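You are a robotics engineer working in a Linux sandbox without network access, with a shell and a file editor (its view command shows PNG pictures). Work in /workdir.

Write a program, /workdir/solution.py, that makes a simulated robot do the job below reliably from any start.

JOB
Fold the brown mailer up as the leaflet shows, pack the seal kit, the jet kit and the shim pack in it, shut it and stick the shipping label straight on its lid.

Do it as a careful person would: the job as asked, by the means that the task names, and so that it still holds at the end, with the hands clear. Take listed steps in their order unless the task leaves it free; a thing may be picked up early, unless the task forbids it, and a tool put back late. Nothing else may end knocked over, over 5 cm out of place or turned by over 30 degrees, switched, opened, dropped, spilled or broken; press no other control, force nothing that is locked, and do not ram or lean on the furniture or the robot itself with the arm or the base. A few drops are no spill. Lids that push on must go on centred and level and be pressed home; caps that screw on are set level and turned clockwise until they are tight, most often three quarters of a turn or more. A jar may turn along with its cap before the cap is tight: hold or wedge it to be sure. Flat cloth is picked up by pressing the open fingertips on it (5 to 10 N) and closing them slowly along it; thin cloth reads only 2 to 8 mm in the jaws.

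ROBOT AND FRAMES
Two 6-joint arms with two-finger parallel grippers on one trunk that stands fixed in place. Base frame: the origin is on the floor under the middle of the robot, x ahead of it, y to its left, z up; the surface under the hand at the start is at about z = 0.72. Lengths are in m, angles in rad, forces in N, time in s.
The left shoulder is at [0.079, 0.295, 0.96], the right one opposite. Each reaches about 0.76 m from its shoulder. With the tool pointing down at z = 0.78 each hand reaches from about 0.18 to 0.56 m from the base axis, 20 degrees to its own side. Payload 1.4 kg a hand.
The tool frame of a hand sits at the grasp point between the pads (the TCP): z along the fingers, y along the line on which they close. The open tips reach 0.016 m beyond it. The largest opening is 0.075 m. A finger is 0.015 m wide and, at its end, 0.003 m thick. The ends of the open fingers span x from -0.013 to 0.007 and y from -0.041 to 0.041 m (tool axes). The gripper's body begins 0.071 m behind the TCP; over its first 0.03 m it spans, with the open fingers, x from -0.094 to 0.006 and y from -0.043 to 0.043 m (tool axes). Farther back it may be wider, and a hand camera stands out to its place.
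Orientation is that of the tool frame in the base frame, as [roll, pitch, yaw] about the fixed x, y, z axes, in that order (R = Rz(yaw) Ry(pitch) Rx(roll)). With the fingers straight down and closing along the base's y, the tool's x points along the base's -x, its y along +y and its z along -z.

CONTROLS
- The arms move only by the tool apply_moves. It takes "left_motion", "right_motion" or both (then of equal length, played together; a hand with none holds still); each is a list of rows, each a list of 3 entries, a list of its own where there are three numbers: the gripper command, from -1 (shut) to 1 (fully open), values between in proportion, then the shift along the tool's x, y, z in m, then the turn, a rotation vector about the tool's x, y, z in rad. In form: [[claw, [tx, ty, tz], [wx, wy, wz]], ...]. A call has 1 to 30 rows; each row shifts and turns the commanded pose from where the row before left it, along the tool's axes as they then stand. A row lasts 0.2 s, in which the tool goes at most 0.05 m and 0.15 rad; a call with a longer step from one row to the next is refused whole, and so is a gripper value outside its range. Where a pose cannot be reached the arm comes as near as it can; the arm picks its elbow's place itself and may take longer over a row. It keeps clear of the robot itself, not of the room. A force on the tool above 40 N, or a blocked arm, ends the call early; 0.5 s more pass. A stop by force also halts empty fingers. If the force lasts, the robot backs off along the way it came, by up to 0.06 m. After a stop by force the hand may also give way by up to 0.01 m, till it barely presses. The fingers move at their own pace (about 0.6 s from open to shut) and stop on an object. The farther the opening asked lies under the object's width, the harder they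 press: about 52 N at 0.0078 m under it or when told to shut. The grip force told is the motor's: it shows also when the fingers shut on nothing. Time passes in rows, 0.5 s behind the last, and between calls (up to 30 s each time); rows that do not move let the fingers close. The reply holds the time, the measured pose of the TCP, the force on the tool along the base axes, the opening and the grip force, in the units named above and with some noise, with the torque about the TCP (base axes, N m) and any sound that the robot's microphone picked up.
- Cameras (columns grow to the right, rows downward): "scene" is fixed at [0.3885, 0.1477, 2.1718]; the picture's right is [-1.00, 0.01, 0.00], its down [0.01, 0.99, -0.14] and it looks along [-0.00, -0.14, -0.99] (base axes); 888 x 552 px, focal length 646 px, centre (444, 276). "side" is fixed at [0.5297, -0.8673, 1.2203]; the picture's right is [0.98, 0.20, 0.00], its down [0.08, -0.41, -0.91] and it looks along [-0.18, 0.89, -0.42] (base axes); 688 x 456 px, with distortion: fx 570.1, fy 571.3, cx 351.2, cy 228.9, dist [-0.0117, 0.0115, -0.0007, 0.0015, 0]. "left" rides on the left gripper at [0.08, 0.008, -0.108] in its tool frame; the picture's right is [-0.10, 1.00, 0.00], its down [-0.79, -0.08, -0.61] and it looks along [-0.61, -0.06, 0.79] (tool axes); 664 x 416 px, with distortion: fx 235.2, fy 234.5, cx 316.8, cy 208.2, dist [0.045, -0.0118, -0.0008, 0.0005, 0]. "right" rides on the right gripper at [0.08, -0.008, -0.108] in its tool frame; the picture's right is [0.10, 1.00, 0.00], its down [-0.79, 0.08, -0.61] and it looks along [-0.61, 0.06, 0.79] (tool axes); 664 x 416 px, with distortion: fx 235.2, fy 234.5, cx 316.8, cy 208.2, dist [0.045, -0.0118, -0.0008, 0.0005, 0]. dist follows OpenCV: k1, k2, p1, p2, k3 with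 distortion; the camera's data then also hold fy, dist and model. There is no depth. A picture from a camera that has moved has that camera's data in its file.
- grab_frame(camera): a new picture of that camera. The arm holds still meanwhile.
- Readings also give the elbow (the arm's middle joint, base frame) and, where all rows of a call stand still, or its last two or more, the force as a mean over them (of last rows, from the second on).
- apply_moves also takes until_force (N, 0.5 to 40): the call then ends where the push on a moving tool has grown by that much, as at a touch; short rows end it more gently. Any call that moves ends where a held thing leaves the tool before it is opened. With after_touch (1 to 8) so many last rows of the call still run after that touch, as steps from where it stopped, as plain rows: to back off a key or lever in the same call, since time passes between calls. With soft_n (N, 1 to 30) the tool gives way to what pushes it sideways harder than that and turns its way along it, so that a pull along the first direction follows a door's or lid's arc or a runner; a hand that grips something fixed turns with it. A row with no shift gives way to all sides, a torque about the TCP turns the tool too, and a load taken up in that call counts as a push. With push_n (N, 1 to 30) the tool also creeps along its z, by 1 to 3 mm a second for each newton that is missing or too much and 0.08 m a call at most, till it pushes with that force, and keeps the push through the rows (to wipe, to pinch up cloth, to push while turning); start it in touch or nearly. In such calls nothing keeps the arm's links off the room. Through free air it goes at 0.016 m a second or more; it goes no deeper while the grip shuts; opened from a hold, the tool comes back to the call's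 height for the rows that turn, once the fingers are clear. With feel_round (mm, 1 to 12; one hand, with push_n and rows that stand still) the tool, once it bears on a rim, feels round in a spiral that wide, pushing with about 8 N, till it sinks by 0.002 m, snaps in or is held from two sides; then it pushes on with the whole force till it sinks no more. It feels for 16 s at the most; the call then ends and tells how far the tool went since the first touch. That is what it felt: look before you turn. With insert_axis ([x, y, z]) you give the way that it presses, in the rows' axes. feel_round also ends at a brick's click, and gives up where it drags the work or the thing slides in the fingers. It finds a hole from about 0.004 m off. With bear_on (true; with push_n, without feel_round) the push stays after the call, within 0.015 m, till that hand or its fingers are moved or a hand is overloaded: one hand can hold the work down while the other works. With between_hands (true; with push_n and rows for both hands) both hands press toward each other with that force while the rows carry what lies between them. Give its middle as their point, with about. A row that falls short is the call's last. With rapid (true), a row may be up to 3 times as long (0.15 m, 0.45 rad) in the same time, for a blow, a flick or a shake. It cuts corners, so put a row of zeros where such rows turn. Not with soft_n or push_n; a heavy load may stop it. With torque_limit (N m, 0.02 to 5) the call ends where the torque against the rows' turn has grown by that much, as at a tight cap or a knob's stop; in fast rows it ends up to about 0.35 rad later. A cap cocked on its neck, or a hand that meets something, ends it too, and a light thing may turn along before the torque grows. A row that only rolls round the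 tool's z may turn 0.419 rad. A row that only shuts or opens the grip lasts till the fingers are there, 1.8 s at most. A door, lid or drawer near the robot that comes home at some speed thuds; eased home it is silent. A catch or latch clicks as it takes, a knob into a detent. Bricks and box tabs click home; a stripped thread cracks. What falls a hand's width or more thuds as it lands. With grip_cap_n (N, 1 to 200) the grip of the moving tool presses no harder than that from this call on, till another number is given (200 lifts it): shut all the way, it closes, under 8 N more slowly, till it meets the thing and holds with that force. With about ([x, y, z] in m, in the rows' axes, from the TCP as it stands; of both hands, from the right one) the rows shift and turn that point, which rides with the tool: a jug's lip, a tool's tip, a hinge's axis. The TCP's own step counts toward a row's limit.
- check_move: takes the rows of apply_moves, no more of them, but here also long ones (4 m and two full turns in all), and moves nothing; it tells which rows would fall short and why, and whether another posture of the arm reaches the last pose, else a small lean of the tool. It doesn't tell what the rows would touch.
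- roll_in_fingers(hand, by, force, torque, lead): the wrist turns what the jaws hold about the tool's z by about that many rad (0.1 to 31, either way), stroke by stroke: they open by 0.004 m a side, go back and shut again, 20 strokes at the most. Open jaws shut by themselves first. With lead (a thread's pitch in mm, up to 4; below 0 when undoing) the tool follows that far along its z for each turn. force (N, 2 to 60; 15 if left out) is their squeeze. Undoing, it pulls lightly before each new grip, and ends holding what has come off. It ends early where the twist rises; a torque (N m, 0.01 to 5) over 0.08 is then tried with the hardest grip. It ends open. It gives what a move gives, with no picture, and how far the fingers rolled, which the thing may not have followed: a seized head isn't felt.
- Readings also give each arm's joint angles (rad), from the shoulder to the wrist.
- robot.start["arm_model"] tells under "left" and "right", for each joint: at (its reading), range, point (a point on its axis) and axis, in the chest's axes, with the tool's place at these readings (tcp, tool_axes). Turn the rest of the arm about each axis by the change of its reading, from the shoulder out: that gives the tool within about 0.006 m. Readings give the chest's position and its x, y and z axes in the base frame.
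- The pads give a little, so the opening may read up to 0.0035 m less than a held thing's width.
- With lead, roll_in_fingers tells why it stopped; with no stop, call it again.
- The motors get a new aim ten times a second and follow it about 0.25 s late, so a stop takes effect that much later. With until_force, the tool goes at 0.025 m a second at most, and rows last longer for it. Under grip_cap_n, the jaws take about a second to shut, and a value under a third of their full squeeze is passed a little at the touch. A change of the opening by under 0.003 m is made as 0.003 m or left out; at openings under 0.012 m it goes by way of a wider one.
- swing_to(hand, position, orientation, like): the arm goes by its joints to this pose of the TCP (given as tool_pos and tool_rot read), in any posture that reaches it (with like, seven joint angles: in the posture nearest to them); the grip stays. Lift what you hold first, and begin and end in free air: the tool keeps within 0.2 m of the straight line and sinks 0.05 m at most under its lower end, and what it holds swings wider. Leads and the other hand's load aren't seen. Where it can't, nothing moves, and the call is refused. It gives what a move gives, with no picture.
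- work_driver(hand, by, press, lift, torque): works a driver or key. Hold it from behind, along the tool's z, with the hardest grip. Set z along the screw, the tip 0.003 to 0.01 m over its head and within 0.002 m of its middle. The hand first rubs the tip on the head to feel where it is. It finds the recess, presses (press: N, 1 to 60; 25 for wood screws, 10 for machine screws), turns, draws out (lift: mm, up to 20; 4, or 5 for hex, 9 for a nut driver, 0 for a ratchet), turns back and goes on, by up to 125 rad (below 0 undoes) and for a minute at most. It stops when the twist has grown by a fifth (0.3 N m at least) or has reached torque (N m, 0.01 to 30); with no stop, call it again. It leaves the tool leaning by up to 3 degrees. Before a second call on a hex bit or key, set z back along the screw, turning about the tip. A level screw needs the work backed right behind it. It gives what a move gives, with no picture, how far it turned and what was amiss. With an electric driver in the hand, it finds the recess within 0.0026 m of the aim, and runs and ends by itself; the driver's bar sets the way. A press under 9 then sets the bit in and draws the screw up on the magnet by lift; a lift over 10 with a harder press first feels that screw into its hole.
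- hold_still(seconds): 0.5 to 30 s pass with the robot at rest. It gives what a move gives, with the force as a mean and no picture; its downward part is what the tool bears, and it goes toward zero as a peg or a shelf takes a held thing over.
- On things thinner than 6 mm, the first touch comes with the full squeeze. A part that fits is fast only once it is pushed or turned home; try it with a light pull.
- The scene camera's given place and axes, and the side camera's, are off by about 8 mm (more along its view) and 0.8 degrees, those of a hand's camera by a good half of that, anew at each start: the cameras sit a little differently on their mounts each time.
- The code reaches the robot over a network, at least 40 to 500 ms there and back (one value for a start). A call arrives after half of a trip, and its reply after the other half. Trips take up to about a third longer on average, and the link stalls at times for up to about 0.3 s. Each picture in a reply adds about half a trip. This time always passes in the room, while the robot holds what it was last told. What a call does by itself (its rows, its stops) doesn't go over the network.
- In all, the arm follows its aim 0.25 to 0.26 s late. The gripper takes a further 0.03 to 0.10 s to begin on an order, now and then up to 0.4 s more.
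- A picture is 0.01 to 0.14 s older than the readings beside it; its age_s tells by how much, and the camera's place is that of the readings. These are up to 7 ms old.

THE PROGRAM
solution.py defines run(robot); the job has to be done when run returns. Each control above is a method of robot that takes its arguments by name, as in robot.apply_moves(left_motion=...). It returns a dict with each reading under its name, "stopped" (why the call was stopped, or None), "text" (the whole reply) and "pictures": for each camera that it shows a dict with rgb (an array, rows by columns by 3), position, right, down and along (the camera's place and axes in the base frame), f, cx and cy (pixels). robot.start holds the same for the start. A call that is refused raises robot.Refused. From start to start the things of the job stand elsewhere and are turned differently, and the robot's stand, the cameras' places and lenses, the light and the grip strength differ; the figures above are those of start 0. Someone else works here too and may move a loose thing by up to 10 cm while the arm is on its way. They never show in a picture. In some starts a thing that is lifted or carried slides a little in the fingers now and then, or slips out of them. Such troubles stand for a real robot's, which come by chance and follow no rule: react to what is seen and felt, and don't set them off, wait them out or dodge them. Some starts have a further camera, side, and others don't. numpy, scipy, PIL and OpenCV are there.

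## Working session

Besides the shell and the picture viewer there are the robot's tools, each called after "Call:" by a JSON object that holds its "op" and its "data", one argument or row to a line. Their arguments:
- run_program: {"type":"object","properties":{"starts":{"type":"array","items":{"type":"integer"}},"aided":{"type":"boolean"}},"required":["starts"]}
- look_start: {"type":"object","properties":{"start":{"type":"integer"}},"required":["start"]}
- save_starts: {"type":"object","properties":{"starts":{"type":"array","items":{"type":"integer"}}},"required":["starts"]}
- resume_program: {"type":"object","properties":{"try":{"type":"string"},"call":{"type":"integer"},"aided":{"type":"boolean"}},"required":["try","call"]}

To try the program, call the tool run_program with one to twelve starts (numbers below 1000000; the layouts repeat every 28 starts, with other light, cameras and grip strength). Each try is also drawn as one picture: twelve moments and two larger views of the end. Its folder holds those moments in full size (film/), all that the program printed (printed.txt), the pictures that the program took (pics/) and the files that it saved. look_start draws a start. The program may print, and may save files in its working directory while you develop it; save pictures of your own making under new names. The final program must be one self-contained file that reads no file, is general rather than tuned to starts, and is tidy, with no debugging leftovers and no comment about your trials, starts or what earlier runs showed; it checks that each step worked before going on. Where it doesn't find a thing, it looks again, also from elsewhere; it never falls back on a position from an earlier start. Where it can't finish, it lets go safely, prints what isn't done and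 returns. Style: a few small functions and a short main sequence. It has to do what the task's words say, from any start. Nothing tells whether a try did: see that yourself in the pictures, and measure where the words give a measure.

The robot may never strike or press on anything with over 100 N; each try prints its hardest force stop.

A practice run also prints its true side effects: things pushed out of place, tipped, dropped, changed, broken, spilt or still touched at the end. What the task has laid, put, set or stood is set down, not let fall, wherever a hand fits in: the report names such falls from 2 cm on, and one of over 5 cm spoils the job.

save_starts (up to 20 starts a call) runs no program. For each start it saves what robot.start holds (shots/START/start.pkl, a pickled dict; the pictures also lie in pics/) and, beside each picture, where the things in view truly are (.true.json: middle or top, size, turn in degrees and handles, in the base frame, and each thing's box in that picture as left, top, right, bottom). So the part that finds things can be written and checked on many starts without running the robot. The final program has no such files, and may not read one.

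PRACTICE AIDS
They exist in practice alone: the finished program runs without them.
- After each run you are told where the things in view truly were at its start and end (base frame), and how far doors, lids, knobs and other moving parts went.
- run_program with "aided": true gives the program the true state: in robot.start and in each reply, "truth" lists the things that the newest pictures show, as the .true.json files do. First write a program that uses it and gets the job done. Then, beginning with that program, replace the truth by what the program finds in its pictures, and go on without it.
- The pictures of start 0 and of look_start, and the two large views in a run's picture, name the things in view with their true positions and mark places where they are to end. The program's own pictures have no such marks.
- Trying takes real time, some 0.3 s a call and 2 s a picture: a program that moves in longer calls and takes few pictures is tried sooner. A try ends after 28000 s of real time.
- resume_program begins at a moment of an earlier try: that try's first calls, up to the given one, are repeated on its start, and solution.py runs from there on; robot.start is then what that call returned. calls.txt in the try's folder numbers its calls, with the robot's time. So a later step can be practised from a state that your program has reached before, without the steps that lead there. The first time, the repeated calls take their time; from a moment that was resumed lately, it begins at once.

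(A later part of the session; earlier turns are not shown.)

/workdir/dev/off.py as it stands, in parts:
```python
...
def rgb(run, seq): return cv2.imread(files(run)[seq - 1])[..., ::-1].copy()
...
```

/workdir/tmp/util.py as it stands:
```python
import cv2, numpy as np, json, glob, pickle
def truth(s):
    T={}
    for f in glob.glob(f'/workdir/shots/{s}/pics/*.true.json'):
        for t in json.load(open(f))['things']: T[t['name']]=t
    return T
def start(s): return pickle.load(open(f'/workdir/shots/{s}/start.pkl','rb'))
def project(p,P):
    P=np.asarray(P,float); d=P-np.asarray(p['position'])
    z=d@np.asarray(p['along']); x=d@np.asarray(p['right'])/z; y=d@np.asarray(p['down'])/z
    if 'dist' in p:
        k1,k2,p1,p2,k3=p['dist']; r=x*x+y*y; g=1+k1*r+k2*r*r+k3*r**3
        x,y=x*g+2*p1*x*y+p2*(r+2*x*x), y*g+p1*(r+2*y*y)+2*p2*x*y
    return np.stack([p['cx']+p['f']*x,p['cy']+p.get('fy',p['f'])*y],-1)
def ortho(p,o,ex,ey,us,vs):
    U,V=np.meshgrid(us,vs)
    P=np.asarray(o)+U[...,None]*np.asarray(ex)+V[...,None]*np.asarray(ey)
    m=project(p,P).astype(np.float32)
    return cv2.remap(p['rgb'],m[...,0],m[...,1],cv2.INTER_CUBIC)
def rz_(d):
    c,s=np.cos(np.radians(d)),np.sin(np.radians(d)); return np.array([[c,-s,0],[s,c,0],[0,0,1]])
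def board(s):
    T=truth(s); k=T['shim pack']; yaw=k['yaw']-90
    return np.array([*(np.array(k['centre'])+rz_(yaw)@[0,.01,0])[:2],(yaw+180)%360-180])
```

```bash
cd /workdir; cat src/g_fold.py
```

```text
# ---------------------------------------------------------------- folding

def press(bot, s, u, v, R, gap, force):
    """Hold the blank down with the fingertips."""
    bot.move(s, bot.rise(s, .12) + [at((u, v, .12), R, gap), at((u, v, .018), R, gap), at((u, v, .003), R, gap, pace=.01),
                                    at((u, v, .003), R, gap, force=-force * Z)])


def straddle(bot, s, hinge, out, length, top, cap=12):
    """Raise a flap that lies flat: one finger bears on its crease, the other grips its edge, and the hand tips over."""
    gap, push = min(OPEN, length + .012), .012

    def lean(angle):
        aside = max(0, -angle) * slant
        return across(s, angle, aside) if out[0] else along(s, aside, angle)

    def outer(d, z, angle=7, **options):
        return at(hinge + out * d + Z * z, lean(angle), gap, out, **options)

    def inner(angle, **options):
        return at(hinge + out * (length - gap - push) + Z * .0027, lean(angle), gap, -out, **options)

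    for slant in .35, .5, .65, .8, .95:
        if bot.reaches(s, inner(-top).shifted(-.012 * out + .015 * Z)):
            break
    bot.move(s, bot.rise(s, .1) + [outer(length + .008, .08), outer(length + .008, .012),
                                   outer(length + .008, -.001, force=-2 * Z, pace=.008)])
    for force in np.arange(3, 13, 1.5):
        bot.move(s, [outer(length - push, -.001, force=-2 * Z - force * out, rows=2)])
        slid = length - (bot.felt(s, out) - hinge) @ out
        if slid > .003:
            break
    hinge = hinge - slid * out
    seated = inner(2, force=-19 * Z - 2 * out, rows=3)
    seated.contact *= .3
    try:
        bot.move(s, [seated, replace(seated, gap=gap - .005)], cap=cap)
        tipped = inner(-top, force=-19 * Z, grip=.79 * length)     # shut any further, the jaws would fold the flap too far
        bot.move(s, [inner(a, force=-19 * Z - out, grip=gap - .008) for a in (2, -4)] +
                 [inner(-10, force=-19 * Z, grip=tipped.gap), tipped, replace(tipped, rows=2)])
        bot.move(s, [inner(-top, force=-8 * Z, grip=OPEN, rows=2), inner(-top, grip=OPEN)], cap=200)
    except Upset:
        bot.move(s, [bot.here(s, gap=OPEN, rows=2)], cap=200)
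    bot.move(s, [bot.here(s, .015 * Z), outer(length + .006, .06, 5, grip=OPEN)])


def bend_inner_wall(bot, s):
    name = HAND[s] + ' inner wall'

    def act():
        straddle(bot, s, np.array([s * .181, 0, 0]), s * U, .0695 * cos(bot.state[name] * .8), 36)
        bot.state[name] += 11

    bot.until(lambda: bot.state[name] > 17, act, [angles(name, 0, 60)], f'the {name} does not lift', 5)


def fold_over(bot, s, hinge, out, length, lean):
    """Get a finger under a lifted ear, and sweep the ear right over and flat."""
    def finger(d, z, angle, gap=OPEN, **options):
        return at(hinge + out * d + Z * z, lean(angle), gap, out, **options)

    def push(a):
        return 3.2 * (Z * cos(a) - out * sin(a))

    def arc(a, angle=10, gap=.038, share=1., **options):
        r = length - .022
        return finger(r * cos(a) + HALF * sin(a), HALF + r * sin(a) - HALF * cos(a), angle, gap, force=share * push(a), **options)

    bot.move(s, [finger(length + .008, .1, 25), finger(length + .008, .03, 25), finger(length + .006, .005, 30),
                 finger(length - .016, .006, 30, pace=.012, force=.5 * push(60)),
                 finger(length * cos(40) - .013, length * sin(40) - .018, 30, pace=.012, force=.8 * push(50)),
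                 arc(60, 25, .05, pace=.012), arc(85, 15, pace=.015, rows=2)])
    bot.move(s, [arc(a) for a in (100, 115, 130)])
    bot.move(s, [arc(145), arc(160), arc(178, share=1.8, rows=4)])
    bot.move(s, [arc(165, share=.5, rows=2), arc(140, share=.3), finger(-.022, .1, 10, .038)])


def fold_back_ear(bot, s):
    name, hinge = HAND[s] + ' back ear', np.array([s * .1, .09, 0])

    def act():
        if bot.state[name] < 9:
            straddle(bot, s, hinge, s * U, .058, 40, 10)
            bot.state[name] += 12
        else:
            press(bot, -s, -s * .06, .06, along(-s, 22), OPEN, 20)
            fold_over(bot, s, hinge, s * U, .058, lambda a: across(s, a, max(0, a - 5) * .8))
            bot.state[name] = 92

    bot.until(lambda: bot.state[name] > 72, act, [angles(name, 0, 130)], f'the {name} does not fold', 6)


def ear_grip(s, wall, front, gap=0, down=0, inward=0, **options):
    """The hand at a back ear, with the back wall at that angle."""
    tip = np.array([s * .099, .0615, HALF]) + .054 * (V * cos(wall + 45) + Z * sin(wall + 45))
    return at(tip, across(s, 0, front), gap, force=-down * Z - s * inward * U, **options)


def take_ear(bot, s, wall, front, aside=0):
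    opened = ear_grip(s, wall, front, .06).shifted(s * aside * U)
    over = opened.shifted(.05 * Z - .01 * V, R=across(s, 0, front + 8))
    bot.move(s, bot.rise(s) + [over.shifted(.02 * Z), over, opened, replace(opened, rows=2), ear_grip(s, wall, front, rows=4)], cap=200)
    if not .001 < bot.width(s) < .006:
        raise Upset('missed the ear')


def turn_wall(s, start, end, front):
    return [ear_grip(s, a, front + a - start + 4 * min(1, (a - start) / 10), down=4) for a in np.linspace(start, end, 6)]


def leave_ear(bot, s):
    bot.move(s, [bot.here(s, gap=.03, rows=3), bot.here(s, (s * .01, -.03, .05), gap=.03)])


def front_wall_x(bot):
    """Where the blank must lie for a finger to reach the table in front of it."""
    return max(.4, table_front(bot) + .16)


def rolling_y(bot):
    """Nearer to the robot the feeder is less in the way, and the blank lies more to the middle."""
    return min(bot.line, max(.02, bot.line - .038))


def crease_back_wall(bot):
    """Stand the back wall up by its ears, hand over hand, so that it stays part of the way up, and slide the blank on."""
    def act():
        take_ear(bot, 1, bot.state['back wall'], -6)
        bot.move(1, turn_wall(1, bot.state['back wall'], 48, -6))
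        bot.state['back wall'] = 46
        take_ear(bot, -1, 46, 4, .012)
        bot.state.update(zip(POSE_SPREAD, (front_wall_x(bot), bot.line, SQUARE)))
        bot.go({s: [ear_grip(s, 47, front, down=1, rows=rows) for rows in (8, 2)] for s, front in ((1, 45), (-1, 5))})
        leave_ear(bot, 1)
        bot.move(-1, turn_wall(-1, 46, 90, 4))
        bot.move(1, bot.rise(1) + [at((.2, .02, .14), across(1, 15, 15), .06)])
        bot.move(-1, [ear_grip(-1, a, a - 42, down=4) for a in (80, 70, 60, 50)])
        leave_ear(bot, -1)
        bot.state['back wall'] = 39

    choices = [angles('back wall', 0, 70)] + [angles(side + ' back ear', 60, 120) for side in HAND.values()]
    bot.until(lambda: bot.state['back wall'] > 27, act, choices, 'the back wall does not rise')


def pinch(name, folds, u, v, toward, back, gap=0, z=0, **options):
    """The jaws about a panel at (u, v) of the flat blank; the fingers point toward, the hand's back points back."""
    R, t = panel_frames(folds)[name]
    return at(t + R @ [u, v, z], R @ np.c_[-back, np.cross(back, toward), toward], gap, **options)


def overfold_front_wall(bot, s):
    """Pinch the lifted front wall, turn it inwards and press it down on the base, so that it springs back to upright."""
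    def grip(a, gap=0, lag=0, **options):
        way = pinch('front wall', {'front wall': a}, s * .03, -.1175, V * cos(15) - s * U * sin(15), -s * U * cos(15) - V * sin(15))
        return at(way.tip, rx(lag) @ way.R, gap, -V * sin(a) - Z * cos(a), **options)

    def bear(a, lean, force, back=0, gap=.032, **options):
        return at(on_panel('front wall', {'front wall': a}, s * .03, -.1175, -HALF), rx(41 - lean) @ grip(131).R, gap, -V,
                  force=-force * Z + back * V, **options)

    start = max(bot.state['front wall'], 58)
    if bot.state['front wall'] < 50:
        bot.move(s, bot.rise(s) + [at((s * .03, v, z), grip(58).R, .05, -V, pace=pace)
                                   for v, z, pace in ((-.142, .06, .035), (-.135, .013, .02), (-.118, .011, .008))])
        bot.move(s, [grip(a, lag=a - 58, rows=2) for a in (30, 45, 58)] + [grip(58, rows=2, force=-4 * Z)])
    else:
        opened = replace(grip(start), gap=.04)
        bot.move(s, bot.rise(s) + [opened.shifted(.05 * Z), opened, replace(opened, rows=3), grip(start, rows=4)])
    if not .001 < bot.width(s) < .007:
        raise Upset('missed the front wall')
    bot.move(s, [grip(a, force=-5 * Z) for a in np.linspace(start, 90, 4)[1:]])
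    pulled = grip(90, force=-2 * Z - 2 * V, pace=.02)
    bot.move(s, [pulled, replace(pulled, rows=2)], (max(.345, table_front(bot) + .085), rolling_y(bot), bot.state['yaw']))
    x, y, _ = place(bot.felt(s) - grip(90).tip, bot.pose)
    bot.state.update({'x': x, 'y': y, 'front wall': 129})
    bot.move(s, [grip(a, force=-6 * Z) for a in (90, 100, 110, 120, 131, 131)])
    bot.look(sides=(-s,))
    press(bot, -s, -s * .117, .036, across(-s, 0, 18), OPEN, 20)
    bot.state.update({'front wall': 92, 'left front ear': -40, 'right front ear': -40})
    bot.move(s, [bear(131, 41, 6, 3.5, 0, rows=2), bear(133, 41, 6, 4, .01, rows=2), bear(136, 38, 7, 4.5, .02, rows=2)])
    bot.move(s, [bear(139, 28, 9, 4.5), bear(141, 10, 14, 5)])
    bot.move(s, [bear(146, 8, 24, 5, rows=2), bear(150, 8, 32, 4, rows=2), bear(152, 8, 32, 3, rows=10)])
    for a in 160, 168:
        bot.move(s, [bear(a, 8, 30, 2, rows=15)])
    bot.move(s, [bear(165, 8, 12, 1, rows=2), bear(150, 8, 4, 1), bear(130, 8, 2, 1), bear(110, 5, 1, 1), bear(92, 0, 0),
                 bear(84, 0, 0, 0, .05), at((s * .03, -.0615, .13), bear(88, 0, 0).R, .05)])


def fold_front_wall(bot):
    def act():
        if bot.state['front wall'] > 16:
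            if bot.state['x'] < .428:
                bring_mailer(bot, .442)
            return overfold_front_wall(bot, s)
        if not front_wall_x(bot) - .014 < bot.state['x'] < .445:
            bring_mailer(bot, front_wall_x(bot))
        straddle(bot, s, np.array([s * .04, -.0615, 0]), -V, .071 - bot.state['front wall'] / 4000, 38)
        bot.state['front wall'] += 11

    s = 1 if bot.line < .01 else -1
    choices = [angles('front wall', 0, 120), [{side + ' front ear': a for side in HAND.values()} for a in range(-70, 11, 10)]]
    bot.until(lambda: bot.state['front wall'] > 87, act, choices, 'the front wall does not stay up', 7)


def fold_front_ear(bot, s):
    name = HAND[s] + ' front ear'

    def grip(a, gap=0, depth=.018, r=.038, **options):
        wall = np.interp(a, [24, 50], [bot.state['front wall'], min(bot.state['front wall'], 87)])
        return pinch(name, {'front wall': wall, name: a}, s * (.1 + r), depth - .13, V, s * U, gap, **options)

    def act():
        press(bot, -s, -s * .155, 0, across(-s, 0, 10), .03, 12)
        start = max(bot.state[name], 24)
        if bot.state[name] < 0:
            bot.move(s, [grip(20, OPEN, depth, .014, z=-.028, pace=pace) for depth, pace in ((-.06, .035), (.018, .02))])
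            bot.move(s, [grip(20, .06, z=-.004), grip(24, rows=4)])
        else:
            bot.move(s, [grip(start, .06, -.06), grip(start, .06), grip(start, .06, rows=3), grip(start, rows=4)])
        if not .001 < bot.width(s) < .007:
            raise Upset('missed the ear')
        bot.move(s, [grip(a, force=-1.5 * Z) for a in np.linspace(start, 165, 11)] + [grip(165, rows=8)])
        bot.move(s, [grip(a) for a in np.linspace(165, 95, 5)] + [grip(95, .03, rows=3), grip(95, .03, -.05)])
        bot.state[name] = 91

    bot.until(lambda: bot.state[name] > 70, act, [angles(name, -70, 125), angles('front wall', 75, 100)], f'the {name} does not fold')


def side_folds(s, outer, top, inner):
    return {f'{HAND[s]} {name}': a for name, a in (('outer wall', outer), ('wall top', top), ('inner wall', inner))}


def roll_finger(s, outer, bend, lean, gap, r=.029, normal=3, tangent=0):
    """The inner finger on the inner wall's outside, r from its crease, while the side is rolled up."""
    top, slope, share = np.interp(bend, [0, 55, 140, 180], [0, 14, 95, 90]), outer + bend, np.clip((outer - 15) / 60, 0, 1)
    tip = on_panel(HAND[s] + ' inner wall', side_folds(s, outer, top, bend - top), s * (.181 + r), -.015 + .023 * share, -HALF)
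    force = normal * (Z * cos(slope) - s * U * sin(slope)) + tangent * (Z * sin(slope) + s * U * cos(slope))
    return at(tip + s * U * .003 * np.clip((180 - slope) / 60, 0, 1), across(s, lean, 25 + 14 * share), gap, -s * U,
              force=force, pace=.014)


def clamp(s, gap, force=0, z=.015, v=.022, **options):
    return at((s * .102, v, z), across(s, -4, 40), gap, force=-force * Z, palm=.09, **options)


def roll_side(bot, s, holder, anchor):
    """Scoop the side up and roll its inner wall over the ears. holder(wall, push) gives the other hand's waypoint."""
    def scoop(u, z, **options):
        return at((s * u, -.015, z), across(s, 42, 25), 0, **options)

    inward = -s * U
    bot.go({s: [scoop(.2635, .1), scoop(.2655, .014), scoop(.2635, .006, rows=2), scoop(.2385, .006, pace=.012),
                scoop(.218, .013, pace=.01, force=1.5 * Z + 2 * inward), scoop(.2, .025, pace=.01, force=2 * Z + 2 * inward)],
            -s: [holder(85, 0)] * 3 + [holder(85, 2)]}, {-s: anchor})
    for wall, push, stages in [
            (85, 3, [(15, 48, 38, 0), (25, 44, 34, 0), (35, 42, 30, 0), (50, 42, 25, 0), (65, 40, 20, 0), (78, 42, 15, .03, .026)]),
            (86, 4, [(88, 55, 10, .05, .026, 4), (90, 75, 8, .06, .028, 5, 1)]),
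            (88, 4, [(90, 95, 6, .065, .034, 5, 1), (90, 115, 4, .065, .042, 5, 1)]),
            (89, 0, [(90, 130, 2, .06, .046, 4), (90, 145, 0, .05, .05, 4)]),
            (89, 0, [(90, 160, -2, .035, .052, 3), (90, 172, -4, .02, .052, 1)])]:
        bot.go({s: [roll_finger(s, *stage) for stage in stages], -s: [holder(wall, push)]}, {-s: anchor})
    bot.state.update({**side_folds(s, 90, 85, 95), 'back wall': 90, 'front wall': 90})
    bot.move(s, [clamp(s, .02, 0, .02, rows=2), clamp(s, 0, 0, .02, rows=6)], cap=25)
    if not .006 < bot.width(s) < .02:
        raise Upset('the inner wall did not go in')


def latch_side(bot, s):
    """Close the jaws just so far that the inner wall's tabs stand over their slots, and press with the palm till they click."""
    clicks = bot.clicks
    bot.move(s, [clamp(s, .015, 0, .02, rows=3), clamp(s, .015, rows=2), clamp(s, .015, 10, rows=3), clamp(s, .015, 16, rows=3)], cap=30)
    for gap, force in zip([.012, .0105, .009, .013, .011, .01, .008, .012, .0105, .009, .007, .011], np.linspace(20, 31, 12)):
        if bot.clicks == clicks:
            with suppress(Upset):
                bot.move(s, [clamp(s, .016, 8, rows=3), clamp(s, gap, 8, rows=4), clamp(s, gap, force, rows=5), clamp(s, gap, force, rows=4)])
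    bot.move(s, [clamp(s, .015, 16, rows=2), clamp(s, .015, 24, rows=2), clamp(s, .015, 24, rows=5)])
    bot.move(s, [clamp(s, .015, rows=3), clamp(s, .03, rows=3), clamp(s, .03, 0, .1, -.02)], cap=200)


def side_choices(s):
    return [[side_folds(s, *folds) for folds in [(90, 85, 95), (0, 0, 20), (15, 5, 30), (35, 20, 45), (50, 40, 60), (70, 55, 80)]],
            angles('back wall', 30, 95)]


def side_stands(bot, s):
    outer = bot.state[HAND[s] + ' outer wall']
    if 25 < outer < 80:
        raise GiveUp(f'the {HAND[s]} side has sprung open')
    return outer >= 80 and bot.state['back wall'] > 80


def fold_left_side(bot):
    """The right hand holds the back wall up by its right ear while the left hand rolls the left side."""
    def act():
        anchor, start = bot.pose, bot.state['back wall']
        take_ear(bot, 1, start, start - 41)
        bot.move(1, turn_wall(1, start, 82, start - 41))
        bot.state['back wall'] = 83
        bot.look(angles('back wall', 70, 95), sides=(-1,))
        roll_side(bot, -1, lambda wall, push: ear_grip(1, wall, wall - 38, down=4, inward=push, rows=3), anchor)
        bot.move(1, [ear_grip(1, 90, 53, down=11, rows=3)], anchor)
        latch_side(bot, -1)
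        bot.move(1, [ear_grip(1, 89, 51, .03, rows=3), ear_grip(1, 89, 51, .03).shifted((0, -.03, .08))], anchor)

    bot.until(lambda: side_stands(bot, -1), act, side_choices(-1), 'the left side does not lock')


def wall_grip(gap=0, z=.035, **options):
    return at((-.101, .005, z), across(-1, -3, 32), gap, **options)


def take_wall(bot):
    bot.move(-1, bot.rise(-1) + [wall_grip(.04, .11), wall_grip(.04), wall_grip(.04, rows=2), wall_grip(rows=5)], cap=10)
    if not .005 < bot.width(-1) < .016:
        raise Upset('missed the side wall')


def carry_box(bot, target):
    """Slide the box, which the left hand holds by its side wall."""
    poses = path(bot.pose, target, 3)
    if not near(poses[0], target, .008, 2):
        ways = [wall_grip(force=-1.5 * Z, pace=.012, rows=2).seen_from(pose) for pose in [*poses, poses[-1]]]
        bot.state.update(zip(POSE_SPREAD, poses[-1]))
        bot.move(-1, [way.shifted(-TABLE * Z) for way in ways], WORLD)


def leave_wall(bot, pose=None):
    bot.move(-1, [wall_grip(rows=2), wall_grip(.04, rows=3), wall_grip(.04, .11)], pose, cap=200)


def fold_right_side(bot):
    """The left hand holds the finished side, clear of the feeder, while the right hand rolls the right side."""
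    def act():
        take_wall(bot)
        x, y = rim_of(FEEDER, bot.things['label'])
        carry_box(bot, np.array([.395, max(bot.line, (y + np.interp(x, [.43, .46, .5, .7], [.44, .38, .38, .18])).max()), SQUARE]))
        anchor = bot.pose
        bot.move(-1, [wall_grip(force=-8 * Z)])
        bot.look(sides=(1,))
        roll_side(bot, 1, lambda wall, push: wall_grip(force=-8 * Z + .6 * push * U, rows=3), anchor)
        nearer = V * min(0, -bot.state['y'])  # an arm that is stretched out cannot press hard
        bot.move(-1, [wall_grip(force=-2 * Z)], anchor)
        bot.state['y'], anchor = bot.state['y'] + nearer[1], anchor + nearer
        bot.go({s: [way, replace(way, rows=3)] for s, way in
                ((1, clamp(1, 0, 0, .02, pace=.012)), (-1, wall_grip(force=-2 * Z, pace=.012)))}, {-1: anchor})
        bot.move(-1, [wall_grip(force=-8 * Z)], anchor)
        latch_side(bot, 1)
        leave_wall(bot, anchor)

    bot.until(lambda: side_stands(bot, 1), act, side_choices(1), 'the right side does not lock')


def bring_box(bot):
    """Stand the box where both hands reach it well."""
    target = np.array([.415, 0, SQUARE])

    def act():
        bot.stand_back([1], *target[:2])
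        take_wall(bot)
        carry_box(bot, target)
        leave_wall(bot)

    bot.until(lambda: near(bot.pose, target, .012, 4), act, [angles('lid', -20, 20)], 'the box does not move')


def seat_walls(bot):
    """Press the tops of both side walls level with the palms."""
    try:
        bot.go({s: bot.rise(s) + [clamp(s, .04, 0, .11, -.02), clamp(s, .04, 0, .11, -.02, rows=2), clamp(s, .04, 0, .03),
                                  clamp(s, .018, rows=3)] for s in HAND})
        bot.go({s: [clamp(s, .018, 26), clamp(s, .018, 26, rows=10), clamp(s, .018, rows=4), clamp(s, .04, rows=3),
                    clamp(s, .04, 0, .11, -.02)] for s in HAND})
    except Upset:
        bot.back_off()
    bot.look()
```

```bash
cd /workdir; cat src/h_finish.py
```

```text
# ---------------------------------------------------------------- packing, shutting, labelling

SLOTS = {'seal kit': .054, 'jet kit': -.055, 'shim pack': 0}
GATE = (-.25, -.02, .12)                    # the way to and from the box leads round its left wing


def kit_grip(bot, kit):
    """How the left hand is to stand at this kit, in the kit's frame."""
    pose = bot.things[kit]
    ray = pose[:2] - shoulder(-1)
    bearing = np.degrees(np.arctan2(ray[1], ray[0])) - pose[2]
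    direction = bearing - 10 + wrap(10 - bearing, 180)
    for tilt in 0, 8, 16, 24:
        for way in direction, direction + 180:
            R = heading(way, 32, tilt * np.sign(wrap(bearing - way)))
            if bot.can(-1, [at((0, 0, .12), R), at(rz(bearing) @ (.012, 0, .015), R)], pose):
                return R
    raise GiveUp(f'the {kit} is out of reach')


def fetch_kit(bot, kit):
    """Pick the kit up; gives the hand's waypoint at it."""
    gap = KITS[kit][1] + .022
    bot.stand_back([1], *bot.pose[:2])
    bot.move(-1, bot.rise(-1, .12) + [at(GATE, across(1, 0, 32), gap)])
    R = kit_grip(bot, kit)
    bot.move(-1, [at((0, 0, .115), R, gap), at((0, 0, .115), R, gap, rows=2)], bot.things[kit])
    on_board = cv2.pointPolygonTest(place(BOARD[0], bot.things['board'])[:, :2].astype(np.float32), bot.things[kit][:2], False) > 0
    seen = find_kit(bot.view(-1), kit, bot.things[kit], .03, PLANK * on_board)
    if seen is None or np.linalg.norm(seen[:2] - bot.things[kit][:2]) > .025:
        raise Upset(f'the {kit} is not where it was')
    bot.things[kit] = np.array([*seen[:2], bot.things[kit][2] + wrap(seen[2] - bot.things[kit][2], 180)])
    down = at((0, 0, PLANK * on_board + .004), R, gap, pace=.01)
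    bot.move(-1, [down.shifted(.03 * Z, pace=.02), down.shifted(.03 * Z, rows=2), down, replace(down, rows=3),
                  replace(down, gap=0, rows=6)], bot.things[kit], cap=15)
    if abs(bot.width(-1) - KITS[kit][1]) > .008:
        raise Upset(f'missed the {kit}')
    return down


def stow_kit(bot, kit, down):
    u, gap = SLOTS[kit], KITS[kit][1] + .007
    R, z = across(1, -12 * np.sign(u), 32), .012 if u else .016
    bot.move(-1, [down.shifted(.03 * Z, gap=0, pace=.015), down.shifted(.1 * Z, gap=0, pace=.035)], bot.things[kit])
    bot.move(-1, [at(GATE, R, 0), at((u, -.003, .105), R, 0), at((u, -.003, .105), R, 0, rows=2)])
    bot.move(-1, [at((u, -.003, .035), R, 0, pace=.02), at((u, -.003, z), R, 0, pace=.008), at((u, -.003, z), R, 0, rows=2),
                  at((u, -.003, z), R, gap, rows=4)])
    bot.move(-1, [at((u, -.003, .04), R, gap, pace=.015), at((u, -.003, .11), R, gap), at((-.17, -.003, .12), R, gap)], cap=200)


def packed(bot, kit):
    """Whether the kit, as last seen, lies in the box."""
    u, v, _ = rz(-bot.state['yaw']) @ (bot.things[kit] - bot.pose)
    return abs(u) < .085 and abs(v) < .045


def pack(bot):
    survey(bot, *KITS)
    for kit in KITS:
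        def act():
            try:
                stow_kit(bot, kit, fetch_kit(bot, kit))
            except Upset:
                if abs(bot.width(-1) - KITS[kit][1]) < .008 and not bot.arms[-1].gap:
                    bot.move(-1, [bot.here(-1, (0, 0, .02 - bot.here(-1).tip[2]), pace=.01)])
                bot.back_off()
            survey(bot, *KITS)

        bot.until(lambda: packed(bot, kit), act, [], f'the {kit} does not go in', 4)


def tuck_grip(bot, s, angle=0, gap=0, r=.044, u=.012, **options):
    return pinch('tuck', {**bot.state, 'back wall': 90, 'tuck': angle}, s * u, .2515 + r,
                 -V * cos(40) - s * U * sin(40), V * sin(40) - s * U * cos(40), gap, **options)


def take_tuck(bot, s):
    """Hold the upright lid by its tuck flap, and press the box down by it."""
    opened = tuck_grip(bot, s, 0, .045)
    bot.move(s, bot.rise(s, .16) + [at((s * .16, 0, .26), opened.R, .045), tuck_grip(bot, s, 0, .045, .085, .045), replace(opened, rows=4),
                                    replace(opened, rows=2), tuck_grip(bot, s, rows=4), tuck_grip(bot, s, force=-8 * Z)], cap=200)
    if not .001 < bot.width(s) < .007:
        raise Upset('missed the tuck flap')


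def leave_tuck(bot, s):
    bot.move(s, [tuck_grip(bot, s, rows=2), tuck_grip(bot, s, 0, .045, rows=3), tuck_grip(bot, s, 0, .045, .085, .055),
                 at((s * .2, 0, .24), along(s, 50), .05)])


def fold_wing(bot, s):
    """Sweep the wing forward with one finger, then squeeze it against the lid so that it stays folded."""
    name = HAND[s] + ' wing'

    def finger(u, v, gap=.052, z=.142, **options):
        return at((s * u, v, z), along(s, 57), gap, -V, **options)

    def arc(a):
        return finger(.0915 + .046 * cos(a) + .003 * sin(a), .0615 - .046 * sin(a) + .005 * cos(a),
                      force=-3 * (V * cos(a) + s * U * sin(a)), pace=.012)

    def squeeze(gap, u=.06, **options):
        return finger(u, np.interp(gap, [.03, .045, OPEN], [.064, .069, .074]) - gap, gap, **options)

    def act():
        take_tuck(bot, -s)
        bot.move(s, [finger(.18, 0, z=.19), finger(.18, .078, z=.175), finger(.14, .078)])
        bot.move(s, [arc(a) for a in (0, 20, 40, 60, 75, 90)])
        bot.move(s, [squeeze(.045, .064, force=2 * (V - s * U), pace=.01), squeeze(.045, .064, force=2 * (V - s * U))])
        bot.move(s, [squeeze(gap) for gap in np.linspace(.04, .02, 5)] + [squeeze(.02, rows=4)])
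        if bot.width(s) > .04:
            raise Upset('the wing is wedged between the fingers')
        bot.move(s, [squeeze(.02, rows=40)])     # the crease takes its set slowly
        bot.move(s, [squeeze(gap) for gap in (.037, .047, .06, OPEN, OPEN)] + [squeeze(OPEN, .08, z=.195, pace=.015), squeeze(OPEN, .17, z=.195)])
        bot.state[name] = 87
        leave_tuck(bot, -s)

    bot.until(lambda: bot.state[name] > 77, act, [angles(name, 0, 110), angles('lid', -20, 20)], f'the {name} does not fold')


def on_tuck(lid, tuck, r, force=0, lean=45, gap=0, height=0, finger=-V, **options):
    """A right finger pushes on the tuck flap, r from its crease."""
    tip = on_panel('tuck', {'back wall': 90, 'lid': lid, 'tuck': tuck}, .008, .2515 + r, -HALF - height)
    return at(tip, along(1, 20, lean), gap, finger, force=-force * (V * cos(lid + tuck) + Z * sin(lid + tuck)), **options)


def lid_root(lid, force=0, height=0, **options):
    """The left fingertips push on the lid's outside, near its crease."""
    tip = on_panel('lid', {'back wall': 90, 'lid': lid}, -.012, .1556, -HALF)
    return at(tip + height * Z, along(-1, 45, -8), 0, force=-force * (Z + .5 * cos(lid) * V), **options)


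def bend_tuck(bot):
    """Turn the tuck flap over and let go, so that it stays half folded."""
    upper = partial(on_tuck, finger=V)

    def act():
        take_tuck(bot, 1)
        bot.state['tuck'] = 53
        bot.move(1, [tuck_grip(bot, 1, a, force=-4 * Z) for a in np.linspace(0, 75, 6)])
        bot.move(1, [upper(2, 82, .044, 3.1, 72, .016, rows=2), upper(5, 96, .044, 4.8, 58, .03)])
        bot.move(1, [upper(0, 70, .044, 1.7, 55, .03, pace=.012), upper(0, 50, .05, 0, 45, .03), upper(0, 50, .1, 0, 45, .03)])

    bot.until(lambda: bot.state['tuck'] > 40, act, [angles('tuck', 0, 70), angles('lid', -10, 20)], 'the tuck flap does not fold')


def touch_tuck(bot, r, gap=0):
    """Set a fingertip on the half folded tuck flap."""
    lid, tuck = bot.state['lid'], min(bot.state['tuck'], 55)
    over = on_tuck(lid, tuck, r, 0, 28, gap, .04)
    bot.move(1, bot.rise(1, over.tip[2] + .02) + [over.shifted(.02 * Z), over, replace(over, rows=2),
                                                  on_tuck(lid, tuck, r, 0, 28, gap, .002, pace=.01)])


def crease_lid(bot):
    """Push the lid half down by the root of its tuck flap and let it come back: from then on it moves easily."""
    def act():
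        touch_tuck(bot, .02)
        bot.move(1, [on_tuck(a, 70, .02, 3.8, 30 + a / 3, pace=.008) for a in [*np.linspace(bot.state['lid'] + 4, 43, 4), 43]])
        bot.move(1, [on_tuck(30, 60, .02, 1.3, 38, pace=.012), on_tuck(20, 55, .02, 0, 35), on_tuck(20, 55, .02, 0, 35, height=.04)])
        bot.state.update({'lid': 20, 'tuck': 53})

    bot.until(lambda: bot.state['lid'] > 13, act, [angles('lid', 0, 50), angles('tuck', 40, 70)], 'the lid does not fold')


def shut_lid(bot):
    """The left hand holds the box down. One right finger bends the tuck flap under, and the other pushes the lid down after it."""
    def fork(lid, tuck, gap, on_flap, on_top):
        way = on_tuck(lid, tuck, .036, on_flap, min(lid + tuck, 136) / 4 + 8, gap, rows=3)
        return replace(way, force=way.force - on_top * (V * cos(lid) + Z * sin(lid)))

    def top(lid, lean, gap, force=0, **options):
        return at(on_panel('lid', {'back wall': 90, 'lid': lid}, .008, .2235, -HALF), along(1, 20, lean), gap, V, force=-force * Z, **options)

    def act():
        rest = bot.state['lid']
        touch_tuck(bot, .036, .048)
        bot.move(1, [on_tuck(a, 64, .036, .09 * (a - rest), 20 + a / 3, .048, pace=.008) for a in np.linspace(rest, 44, 4)[1:]])
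        bot.state['lid'] = 44
        bot.move(-1, [lid_root(44, rows=3).shifted((-.12, .02, .09)), lid_root(44, 0, .04), lid_root(44, 0, .04, rows=2),
                      lid_root(44, 0, .008, pace=.015), lid_root(44, 5, pace=.006)])
        for stage in [(42, 76, .048, 3, 0), (42, 90, .048, 4.5, 0), (44, 103, .042, 5, 0), (49, 110, .036, 5, 1.5),
                      (56, 111, .036, 4.5, 2.5), (63, 110, .036, 4.5, 2.5), (70, 108, .036, 4, 2.5)]:
            bot.go({1: [fork(*stage)], -1: [lid_root(max(stage[0], 47), 7, rows=3)]})
        for lid, lean, gap, force in (71, 28, .042, 3), (75, 15, .055, 4), (90, 15, .055, 6):
            bot.go({1: [top(lid, lean, gap, force, rows=3)], -1: [lid_root(lid, 5, rows=3)]})
        bot.state.update({'lid': 90, 'tuck': 90, 'left wing': 90, 'right wing': 90})
        bot.go({1: [top(90, 15, .055, 12, rows=3), top(90, 15, .055, 12, rows=25)], -1: [lid_root(90, rows=2), lid_root(90, 0, .08)]})
        bot.move(1, [top(90, 15, .055, rows=3), top(90, 15, .055).shifted(.05 * Z, pace=.01)])

    choices = [[{'lid': lid, 'tuck': 55} for lid in range(0, 91, 5)] + [{'lid': lid, 'tuck': 95} for lid in range(70, 91, 5)]]
    bot.until(lambda: bot.state['lid'] > 84 and bot.state['tuck'] > 75, act, choices, 'the lid does not stay shut', 4)


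LABEL_SPOT = np.array([.02, 0, 90])         # the label's pose on the lid, as the leaflet shows it


def label_grip(x, z, gap, pitch, yaw, **options):
    return at((x, 0, z), rz(yaw) @ level(pitch), gap, **options)


def peel_label(bot):
    """Pinch the label where it stands out from the feeder, and lift it off. Gives the fingers' pitch and yaw against it."""
    def ways(pitch, yaw):
        return [label_grip(x, FEEDER_TOP + z, gap, pitch, yaw, **options) for x, z, gap, options in [
            (-.065, .09, .03, {}), (-.065, .015, .03, {}), (-.033, 0, .03, {'pace': .012}), (-.033, 0, .03, {'rows': 3}),
            (-.033, 0, 0, {'rows': 4}), (-.04, .015, 0, {'pace': .005}), (-.05, .09, 0, {})]]

    ray = bot.things['label'][:2] - shoulder(1)
    stand = (*bot.things['label'][:2], np.degrees(np.arctan2(ray[1], ray[0])))
    over = at((-.03, 0, FEEDER_TOP + .09), heading(0, np.interp(np.linalg.norm(ray), [.45, .6], [20, 40])), .03)
    bot.move(1, bot.rise(1, .17, stand) + [over, replace(over, rows=2)], stand)
    seen = find_label(bot.view(1), bot.things['label'], .03, 18)
    if seen is None:
        raise Upset('the label is not on the feeder')
    grips = sorted(((pitch, yaw) for pitch in (25, 32, 40, 46) for yaw in range(0, -41, -10)), key=lambda g: g[0] - g[1])
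    grip = next((grip for grip in grips if bot.can(1, ways(*grip), seen)), None)
    if grip is None:
        raise GiveUp('the label is out of reach')
    bot.move(1, ways(*grip), seen, cap=200)
    return grip


def on_lid(bot):
    return np.array([*place((*LABEL_SPOT[:2], 0), bot.pose)[:2], bot.state['yaw'] + LABEL_SPOT[2]])


def fetch_label(bot):
    """Bring the label over the lid and square its free end to it. Gives the hand's waypoints, and the pose to lead them by."""
    def hold(x, z, gap=0, steeper=0, **options):
        return label_grip(x, LID_TOP + z, gap, pitch + steeper, yaw, **options)

    bot.stand_back([-1], *bot.pose[:2])
    peeled, yaw = peel_label(bot)
    pitch = max(peeled + 8, 36)
    yaw *= cos(peeled) * cos(pitch)
    free_end = rectangle(.008, .024, -.03, .03)
    free_end[:, 2] = LID_TOP + .025 - free_end[:, 1] * sin(yaw) * sin(pitch) / cos(pitch)
    pose = target = on_lid(bot)
    bot.move(1, [hold(-.033, .09)], pose)
    for _ in range(3):
        bot.move(1, [hold(-.033, .07, pace=.015), hold(-.033, .07, rows=3)], pose)
        seen = find_label(bot.view(), target, .03, 24, 'card', free_end, 2, .6)
        if seen is None:
            break
        aside = rz(-target[2])[1] @ (place(free_end.mean(0), target) - place(free_end.mean(0), seen))
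        pose = np.array([*place((0, aside, 0), pose)[:2], pose[2] + target[2] - seen[2]])
        if abs(aside) < .004 and abs(target[2] - seen[2]) < 2.5:
            break
    return hold, pose


def dab(v, z=0, force=0, u=0, **options):
    return at((LABEL_SPOT[0] + u, v, LID_TOP + z), along(-1, 50, -22, 25), 0, force=-force * Z, **options)


def wipe(v, z=0, force=0, drag=0, **options):
    return at((LABEL_SPOT[0], v, LID_TOP + z), along(1, 25, 0, 45), 0, force=-force * Z - drag * V, **options)


def lay_label(bot, hold, pose):
    """The right hand lays the label on; the left presses it down and holds it while the right slides out."""
    bot.move(1, [hold(-.03, .025, pace=.008), hold(-.033, .004, pace=.006), hold(-.033, .004, rows=3)], pose)
    bot.move(-1, [dab(.035, .06), dab(.035, .015), dab(.035, pace=.008), dab(.035, 0, 8, rows=3), dab(.035, .01, rows=2),
                  dab(.018, .01), dab(.018, rows=2), dab(.018, 0, 8, rows=3), dab(.018, .01, rows=2),
                  dab(0, .01), dab(0, rows=2), dab(0, 0, 14, rows=3)])
    bot.move(1, [hold(-.033, .006, .01, rows=3), hold(-.055, .006, .01, 4, pace=.005), hold(-.055, .006, .01, 4, rows=3)], pose)
    bot.move(1, [hold(-.07, .006, .01, 12, pace=.01), hold(-.07, .025, .01, 12), hold(-.07, .035, .01, 12).shifted(-.07 * V)], pose)
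    bot.move(1, [wipe(-.04, .06).shifted(.07 * U)])
    bot.move(-1, [dab(0, rows=3), dab(0, .02, pace=.01)])


def wipe_label(bot):
    bot.move(-1, [dab(0, .05, u=-.08), dab(0, .012, u=-.08), dab(0, u=-.08, pace=.008), dab(0, 0, 15, u=-.08)])
    bot.move(1, [wipe(.02, .05), wipe(.035, .015), wipe(.035, pace=.008), wipe(.035, 0, 6), wipe(-.041, 0, 6, 5, pace=.008),
                 wipe(-.041, 0, 6, 5, rows=2), wipe(-.041, rows=2), wipe(-.041, .06)])
    bot.move(-1, [dab(0, u=-.08, rows=3), dab(0, .08, u=-.15)])


def stick_label(bot):
    seen = None
    for _ in range(4):
        wiped = True
        try:
            if seen is None:
                lay_label(bot, *fetch_label(bot))
            wipe_label(bot)
        except Upset:
            wiped = False
            bot.back_off()
        bot.look(angles('lid', 60, 95))
        seen = find_label(bot.view(), on_lid(bot), .05, 30, 'card', LABEL + LID_TOP * Z)
        if seen is None:
            survey(bot, 'label')
        elif wiped:
            break
    if seen is None or not near(seen, on_lid(bot), .015, 6):
        raise GiveUp('the label does not lie straight on the lid')


# ---------------------------------------------------------------- the job

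def both_sides(step):
    return lambda bot: [step(bot, s) for s in HAND]


STEPS = [
    ('find the things', size_up),
    ('slide the board out of the way', park_board),
    ('lay the blank square', lambda bot: bring_mailer(bot, np.clip(table_front(bot) + .15, .31, .335))),
    ('crease the inner walls', both_sides(bend_inner_wall)),
    ('fold the back ears', both_sides(fold_back_ear)),
    ('crease the back wall', crease_back_wall),
    ('fold the front wall', fold_front_wall),
    ('fold the front ears', both_sides(fold_front_ear)),
    ('square the blank again', lambda bot: bring_mailer(bot, .395, rolling_y(bot))),
    ('roll the left side', fold_left_side),
    ('roll the right side', fold_right_side),
    ('stand the box ready', lambda bot: (bring_box(bot), seat_walls(bot))),
    ('pack the kits', pack),
    ('fold the wings', both_sides(fold_wing)),
    ('crease the tuck flap', bend_tuck),
    ('crease the lid', crease_lid),
    ('shut the lid', shut_lid),
    ('stick the label on', stick_label),
    ('put the board back', put_board_back)]


def work(bot, steps):
    for i, (_, step) in enumerate(steps):
        try:
            step(bot)
        except (GiveUp, Upset, bot.robot.Refused) as reason:
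            bot.back_off()
            print(f'Stopped: {reason}. Not done:', '; '.join(name for name, _ in steps[i:]))
            return


def run(robot):
    bot = Bot(robot)
    work(bot, STEPS[:-1])
    work(bot, STEPS[-1:])
```

```bash
cd /workdir; ls runs/095_start46/pics | tail -14; dev/lg 095_start46 18 18 | cut -c1-200 | head -40; cat dev/off.py
```

```text
485_scene.json
485_scene.png
489_left.json
489_left.png
495_scene.json
495_scene.png
499_left.json
499_left.png
505_scene.json
505_scene.png
509_left.json
509_left.png
515_scene.json
515_scene.png
==== 18 put the board back call 432 sim 1070 real 2814
437 1077s survey:810 R 118,-151,249 e1,-0,-1 F1,-0,-1 w50 L -103,-164,248 e-0,-1,-2 F-1,-1,-1 w50 M3,3,1/0
   SURVEY pic135 board 480,337/-10 err -6,-0/-0 z0.014 T0
439 1079s slide_board:867 L -103,-164,248 e-0,-1,-2 F-0,-1,-1 w50 M3,3,1/0
441 1083s slide_board:871 L -407,9,110 e-2,-3,0 F0,-1,-0 w36 M3,3,1/0
    find_board left pic136 None
   raise the board is not where it was slide_board:874
447 1096s survey:810 R 115,-151,253 e-1,-0,3 F-1,1,1 w50 L -102,-166,251 e1,-3,1 F1,1,1 w50 M3,3,1/0
   SURVEY pic137 board 480,337/-10 err -6,-0/-0 z0.014 T0
449 1098s slide_board:867 L -102,-166,251 e1,-3,1 F2,1,0 w50 M3,3,1/0
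451 1102s slide_board:871 L -404,10,111 e1,-2,1 F1,-2,0 w36 M3,3,1/0
    find_board left pic138 None
   raise the board is not where it was slide_board:874
457 1115s survey:810 R 116,-150,249 e-0,1,-1 F-1,2,1 w50 L -103,-167,251 e-0,-4,1 F-1,1,1 w50 M3,3,1/0
   SURVEY pic139 board 480,337/-10 err -6,-0/-0 z0.014 T0
459 1117s slide_board:867 L -103,-167,251 e-0,-4,1 F0,2,0 w50 M3,3,1/0
461 1121s slide_board:871 L -403,10,110 e2,-2,-0 F-1,-2,-0 w36 M3,3,1/0
    find_board left pic140 None
   raise the board is not where it was slide_board:874
467 1134s survey:810 R 117,-150,250 e0,1,0 F-1,1,0 w50 L -102,-168,247 e1,-5,-3 F0,2,0 w50 M3,3,1/0
   SURVEY pic141 board 480,337/-10 err -6,-0/-0 z0.014 T0
469 1136s slide_board:867 L -102,-168,247 e1,-5,-3 F0,1,2 w50 M3,3,1/0
471 1140s slide_board:871 L -402,7,108 e3,-4,-2 F2,-2,-0 w36 M3,3,1/0
    find_board left pic142 None
   raise the board is not where it was slide_board:874
477 1153s survey:810 R 117,-151,248 e0,0,-2 F-1,1,0 w50 L -98,-163,247 e5,-0,-3 F1,1,-0 w50 M3,3,1/0
   SURVEY pic143 board 480,337/-10 err -6,-0/-0 z0.014 T0
==== FAILED 18 GiveUp('the board does not move')
TRUTH F=89 rfe=90 lfe=90 row=90 low=90 rwt=94 B=91 riw=86 lwt=93 rbe=90 liw=86 lbe=90 lw=91 LID=91 TK=88 rw=90
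"""offline access to a run's pictures: from off import *"""
import sys, glob, json, pickle, os, time
sys.path.insert(0, '/workdir/tmp')
exec(''.join(open(f).read() for f in sorted(glob.glob('/workdir/src/*.py'))))
import util
def files(run): return [f for f in sorted(glob.glob(f'/workdir/runs/{run}/pics/*.png')) if not os.path.basename(f).startswith('000')]
def rgb(run, seq): return cv2.imread(files(run)[seq - 1])[..., ::-1].copy()
def pic(run, seq):
    f = files(run)[seq - 1]; p = json.load(open(f[:-3] + 'json')); p['rgb'] = rgb(run, seq); return p
ARMS = {n: Arm(util.start(0), n) for n in HAND.values()}
def looks(run): return pickle.load(open(f'/workdir/runs/{run}/looks.pkl', 'rb'))
def views(run, L):
    return [View({**m, 'rgb': rgb(run, m['seq'])}, name, ARMS.get(name), q).aim(L['state']) for m, name, q in L['views']]
def overlay(vs, state, out, scale=1, crop=True):
    ims = []
    for v in vs:
        v.aim(state); im = np.clip(v.rgb, 0, 255).astype(np.uint8)[..., ::-1].copy()
        P = [v.project(place(o, pose_of(state))) for o in outlines(state)]
        for p in P: cv2.polylines(im, [np.round(p * 16).astype(np.int32)], True, (255, 0, 255), 1, cv2.LINE_AA, 4)
        if v.name == 'scene':
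            c = np.concatenate(P).mean(0).astype(int); im = cv2.resize(im[max(c[1] - 104, 0):max(c[1] - 104, 0) + 208, c[0] - 166:c[0] + 166], (664, 416))
        ims.append(im)
    cv2.imwrite(out, cv2.resize(np.hstack(ims), None, fx=scale, fy=scale, interpolation=cv2.INTER_AREA))
```

```bash
cd /workdir/dev; python -c "
from off import *
a=rgb('095_start46',136); b=rgb('095_start46',135)
b=cv2.resize(b,(669,416))
cv2.imwrite('/tmp/v.png',np.hstack([a,b])[...,::-1])
"; dev/lg 095_start23 9 9 2>/dev/null| head -1; cd ..; dev/lg 095_start23 9 9 | cut -c1-220 | head -50
```

```text
==== 9 roll the left side call 233 sim 481 real 1261
237 487s take_ear:1063 R 98,69,54 e-1,1,-0 F1,-2,-0 w2 M5,1,2/-1 B=37
238 490s act:1258 R 98,26,43 e-1,-3,-2 F0,1,6 w2 M5,2,2/-2 B=83 rbe=90
   LOOK#22 pic81 396,-40/-91.4 moved 1,1/-1.0 err -1,5/0.6 B 83>83(83)
242 498s roll_side:1213 L -195,-12,34 e5,3,9 F-1,1,-2 w0 R 95,25,42 e-4,-2,-1 F2,-1,4 w2 M4,-1,1/0 B=85 low=6 lwt=8 liw=46
243 501s roll_side:1222 L -118,5,97 e6,-3,1 F-1,1,2 w30 R 94,25,41 e-5,-3,-2 F1,0,3 w2 M2,-1,1/0 low=83 lwt=6 liw=38
244 502s roll_side:1222 L -107,2,78 e-4,-6,-4 F-5,-2,4 w60 R 93,24,41 e-6,-3,-1 F2,1,4 w2 M2,-1,1/0 low=90 lbe=91 lwt=29 liw=66
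245 503s roll_side:1222 L -97,2,53 e-6,-6,-2 F1,-0,5 w65 R 87,23,40 e-12,-2,-1 F1,0,4 w2 M-3,-2,1/1 low=82 liw=96
246 504s roll_side:1222 L -112,4,24 e-20,-4,-7 F-0,1,2 w50 R 92,23,39 e-7,-2,-1 F-1,2,5 w2 M-4,-1,2/0 rfe=89 low=90 lfe=90 lwt=36 liw=126
247 505s roll_side:1222 L -104,9,24 e-6,1,2 F-3,-0,3 w20 R 92,23,39 e-7,-2,-1 F-0,-0,3 w2 M-6,2,2/-2 rfe=86 rbe=87 lwt=41 liw=128
248 509s roll_side:1224 L -102,17,21 e-0,-5,1 F-3,-4,3 w10 M2,6,2/-3 lwt=58 liw=122
249 510s act:1262 R 98,22,37 e-1,-2,-2 F0,2,12 w2 M2,6,2/-3
250 513s latch_side:1232 L -103,18,17 e-1,-4,2 F-3,-3,20 w15 TAB 94.1,2.15 o90.1 t68.6 B85.4 gap 15.0>14.7 g1 M2,7,1/-4 lwt=69 liw=109
251 517s latch_side:1236 L -104,18,17 e-2,-4,2 F-0,-2,22 w12 TAB 97.2,1.96 o90.3 t69.5 B85.4 gap 12.0>12.0 g6 M2,7,1/-4 liw=110
252 521s latch_side:1236 L -104,19,18 e-2,-3,3 F-0,-3,23 w12 TAB 97.2,1.97 o90.3 t69.4 B85.4 gap 10.5>11.8 g10 M2,7,1/-4
253 525s latch_side:1236 L -104,18,17 e-2,-4,2 F-3,-5,26 w11 TAB 97.2,1.99 o90.4 t69.2 B85.4 gap 9.0>11.0 g17 M2,7,1/-4
254 529s latch_side:1236 L -103,18,17 e-2,-4,2 F-1,-3,26 w14 TAB 95.7,2.05 o90.2 t68.9 B85.4 gap 13.0>13.5 g2 M2,7,1/-4
255 533s latch_side:1236 L -105,17,15 e-3,-5,0 F-2,-4,27 w12 TAB 97.2,1.99 o90.3 t69.3 B85.4 gap 11.0>12.0 g11 M2,7,1/-4
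256 537s latch_side:1236 L -105,16,14 e-3,-6,-1 F-3,-3,27 w12 TAB 97.2,2.00 o90.4 t69.1 B85.4 gap 10.0>11.5 g15 M3,7,1/-4
257 541s latch_side:1236 L -105,15,14 e-3,-7,-1 F-4,-2,27 w10 TAB 97.2,1.97 o90.4 t69.3 B85.4 gap 8.0>10.5 g20 M3,7,1/-4
258 545s latch_side:1236 L -105,15,13 e-3,-7,-2 F0,-1,27 w13 TAB 95.6,2.05 o90.3 t68.8 B85.4 gap 12.0>13.0 g3 M3,7,1/-4
259 549s latch_side:1236 L -107,14,11 e-5,-8,-4 F-0,-2,28 w12 TAB 97.2,1.88 o90.3 t70.3 B85.4 gap 10.5>11.5 g8 M3,7,1/-4 lwt=70
260 553s latch_side:1236 L -106,14,11 e-4,-8,-4 F-4,-3,29 w11 TAB 97.2,1.99 o90.4 t69.2 B85.4 gap 9.0>11.2 g20 M3,7,1/-4
261 557s latch_side:1236 L -106,14,10 e-4,-8,-5 F-3,-3,30 w10 TAB 97.2,1.99 o90.4 t69.2 B85.4 gap 7.0>10.0 g25 M4,7,1/-4
262 561s latch_side:1236 L -106,15,11 e-4,-7,-4 F1,1,29 w12 TAB 95.9,2.04 o90.4 t68.7 B85.4 gap 11.0>12.5 g8 M4,7,1/-4 lwt=69
263 563s latch_side:1237 L -103,18,16 e-1,-4,1 F0,-2,25 w16 TAB 94.4,2.03 o89.8 t70.0 B85.4 gap 15.0>15.5 g0 M4,7,1/-4 liw=108
264 566s latch_side:1238 L -105,-17,98 e-3,3,-2 F2,2,-1 w30 TAB 77.7,84.00 o51.6 t40.4 B85.4 gap 30.0>29.5 g0 M4,6,2/-3 low=52 lwt=40 liw=72
265 567s act:1264 R 98,-5,119 e-2,0,-2 F-0,3,1 w30 M4,4,1/-3 liw=69
   LOOK#23 pic84 398,-39/-93.7 moved 3,0/-2.3 err -2,5/0.3 low 90>50(51) lwt 85>38(39) liw 95>61(69) B 90>41(85?)
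==== FAILED 9 GiveUp('the left side has sprung open')
TRUTH F=89 B=85 row=1 rfe=88 rbe=88 low=51 rwt=0 lfe=90 lbe=90 lwt=39 rw=0 LID=-1 riw=26 liw=69 TK=-0 lw=0
```

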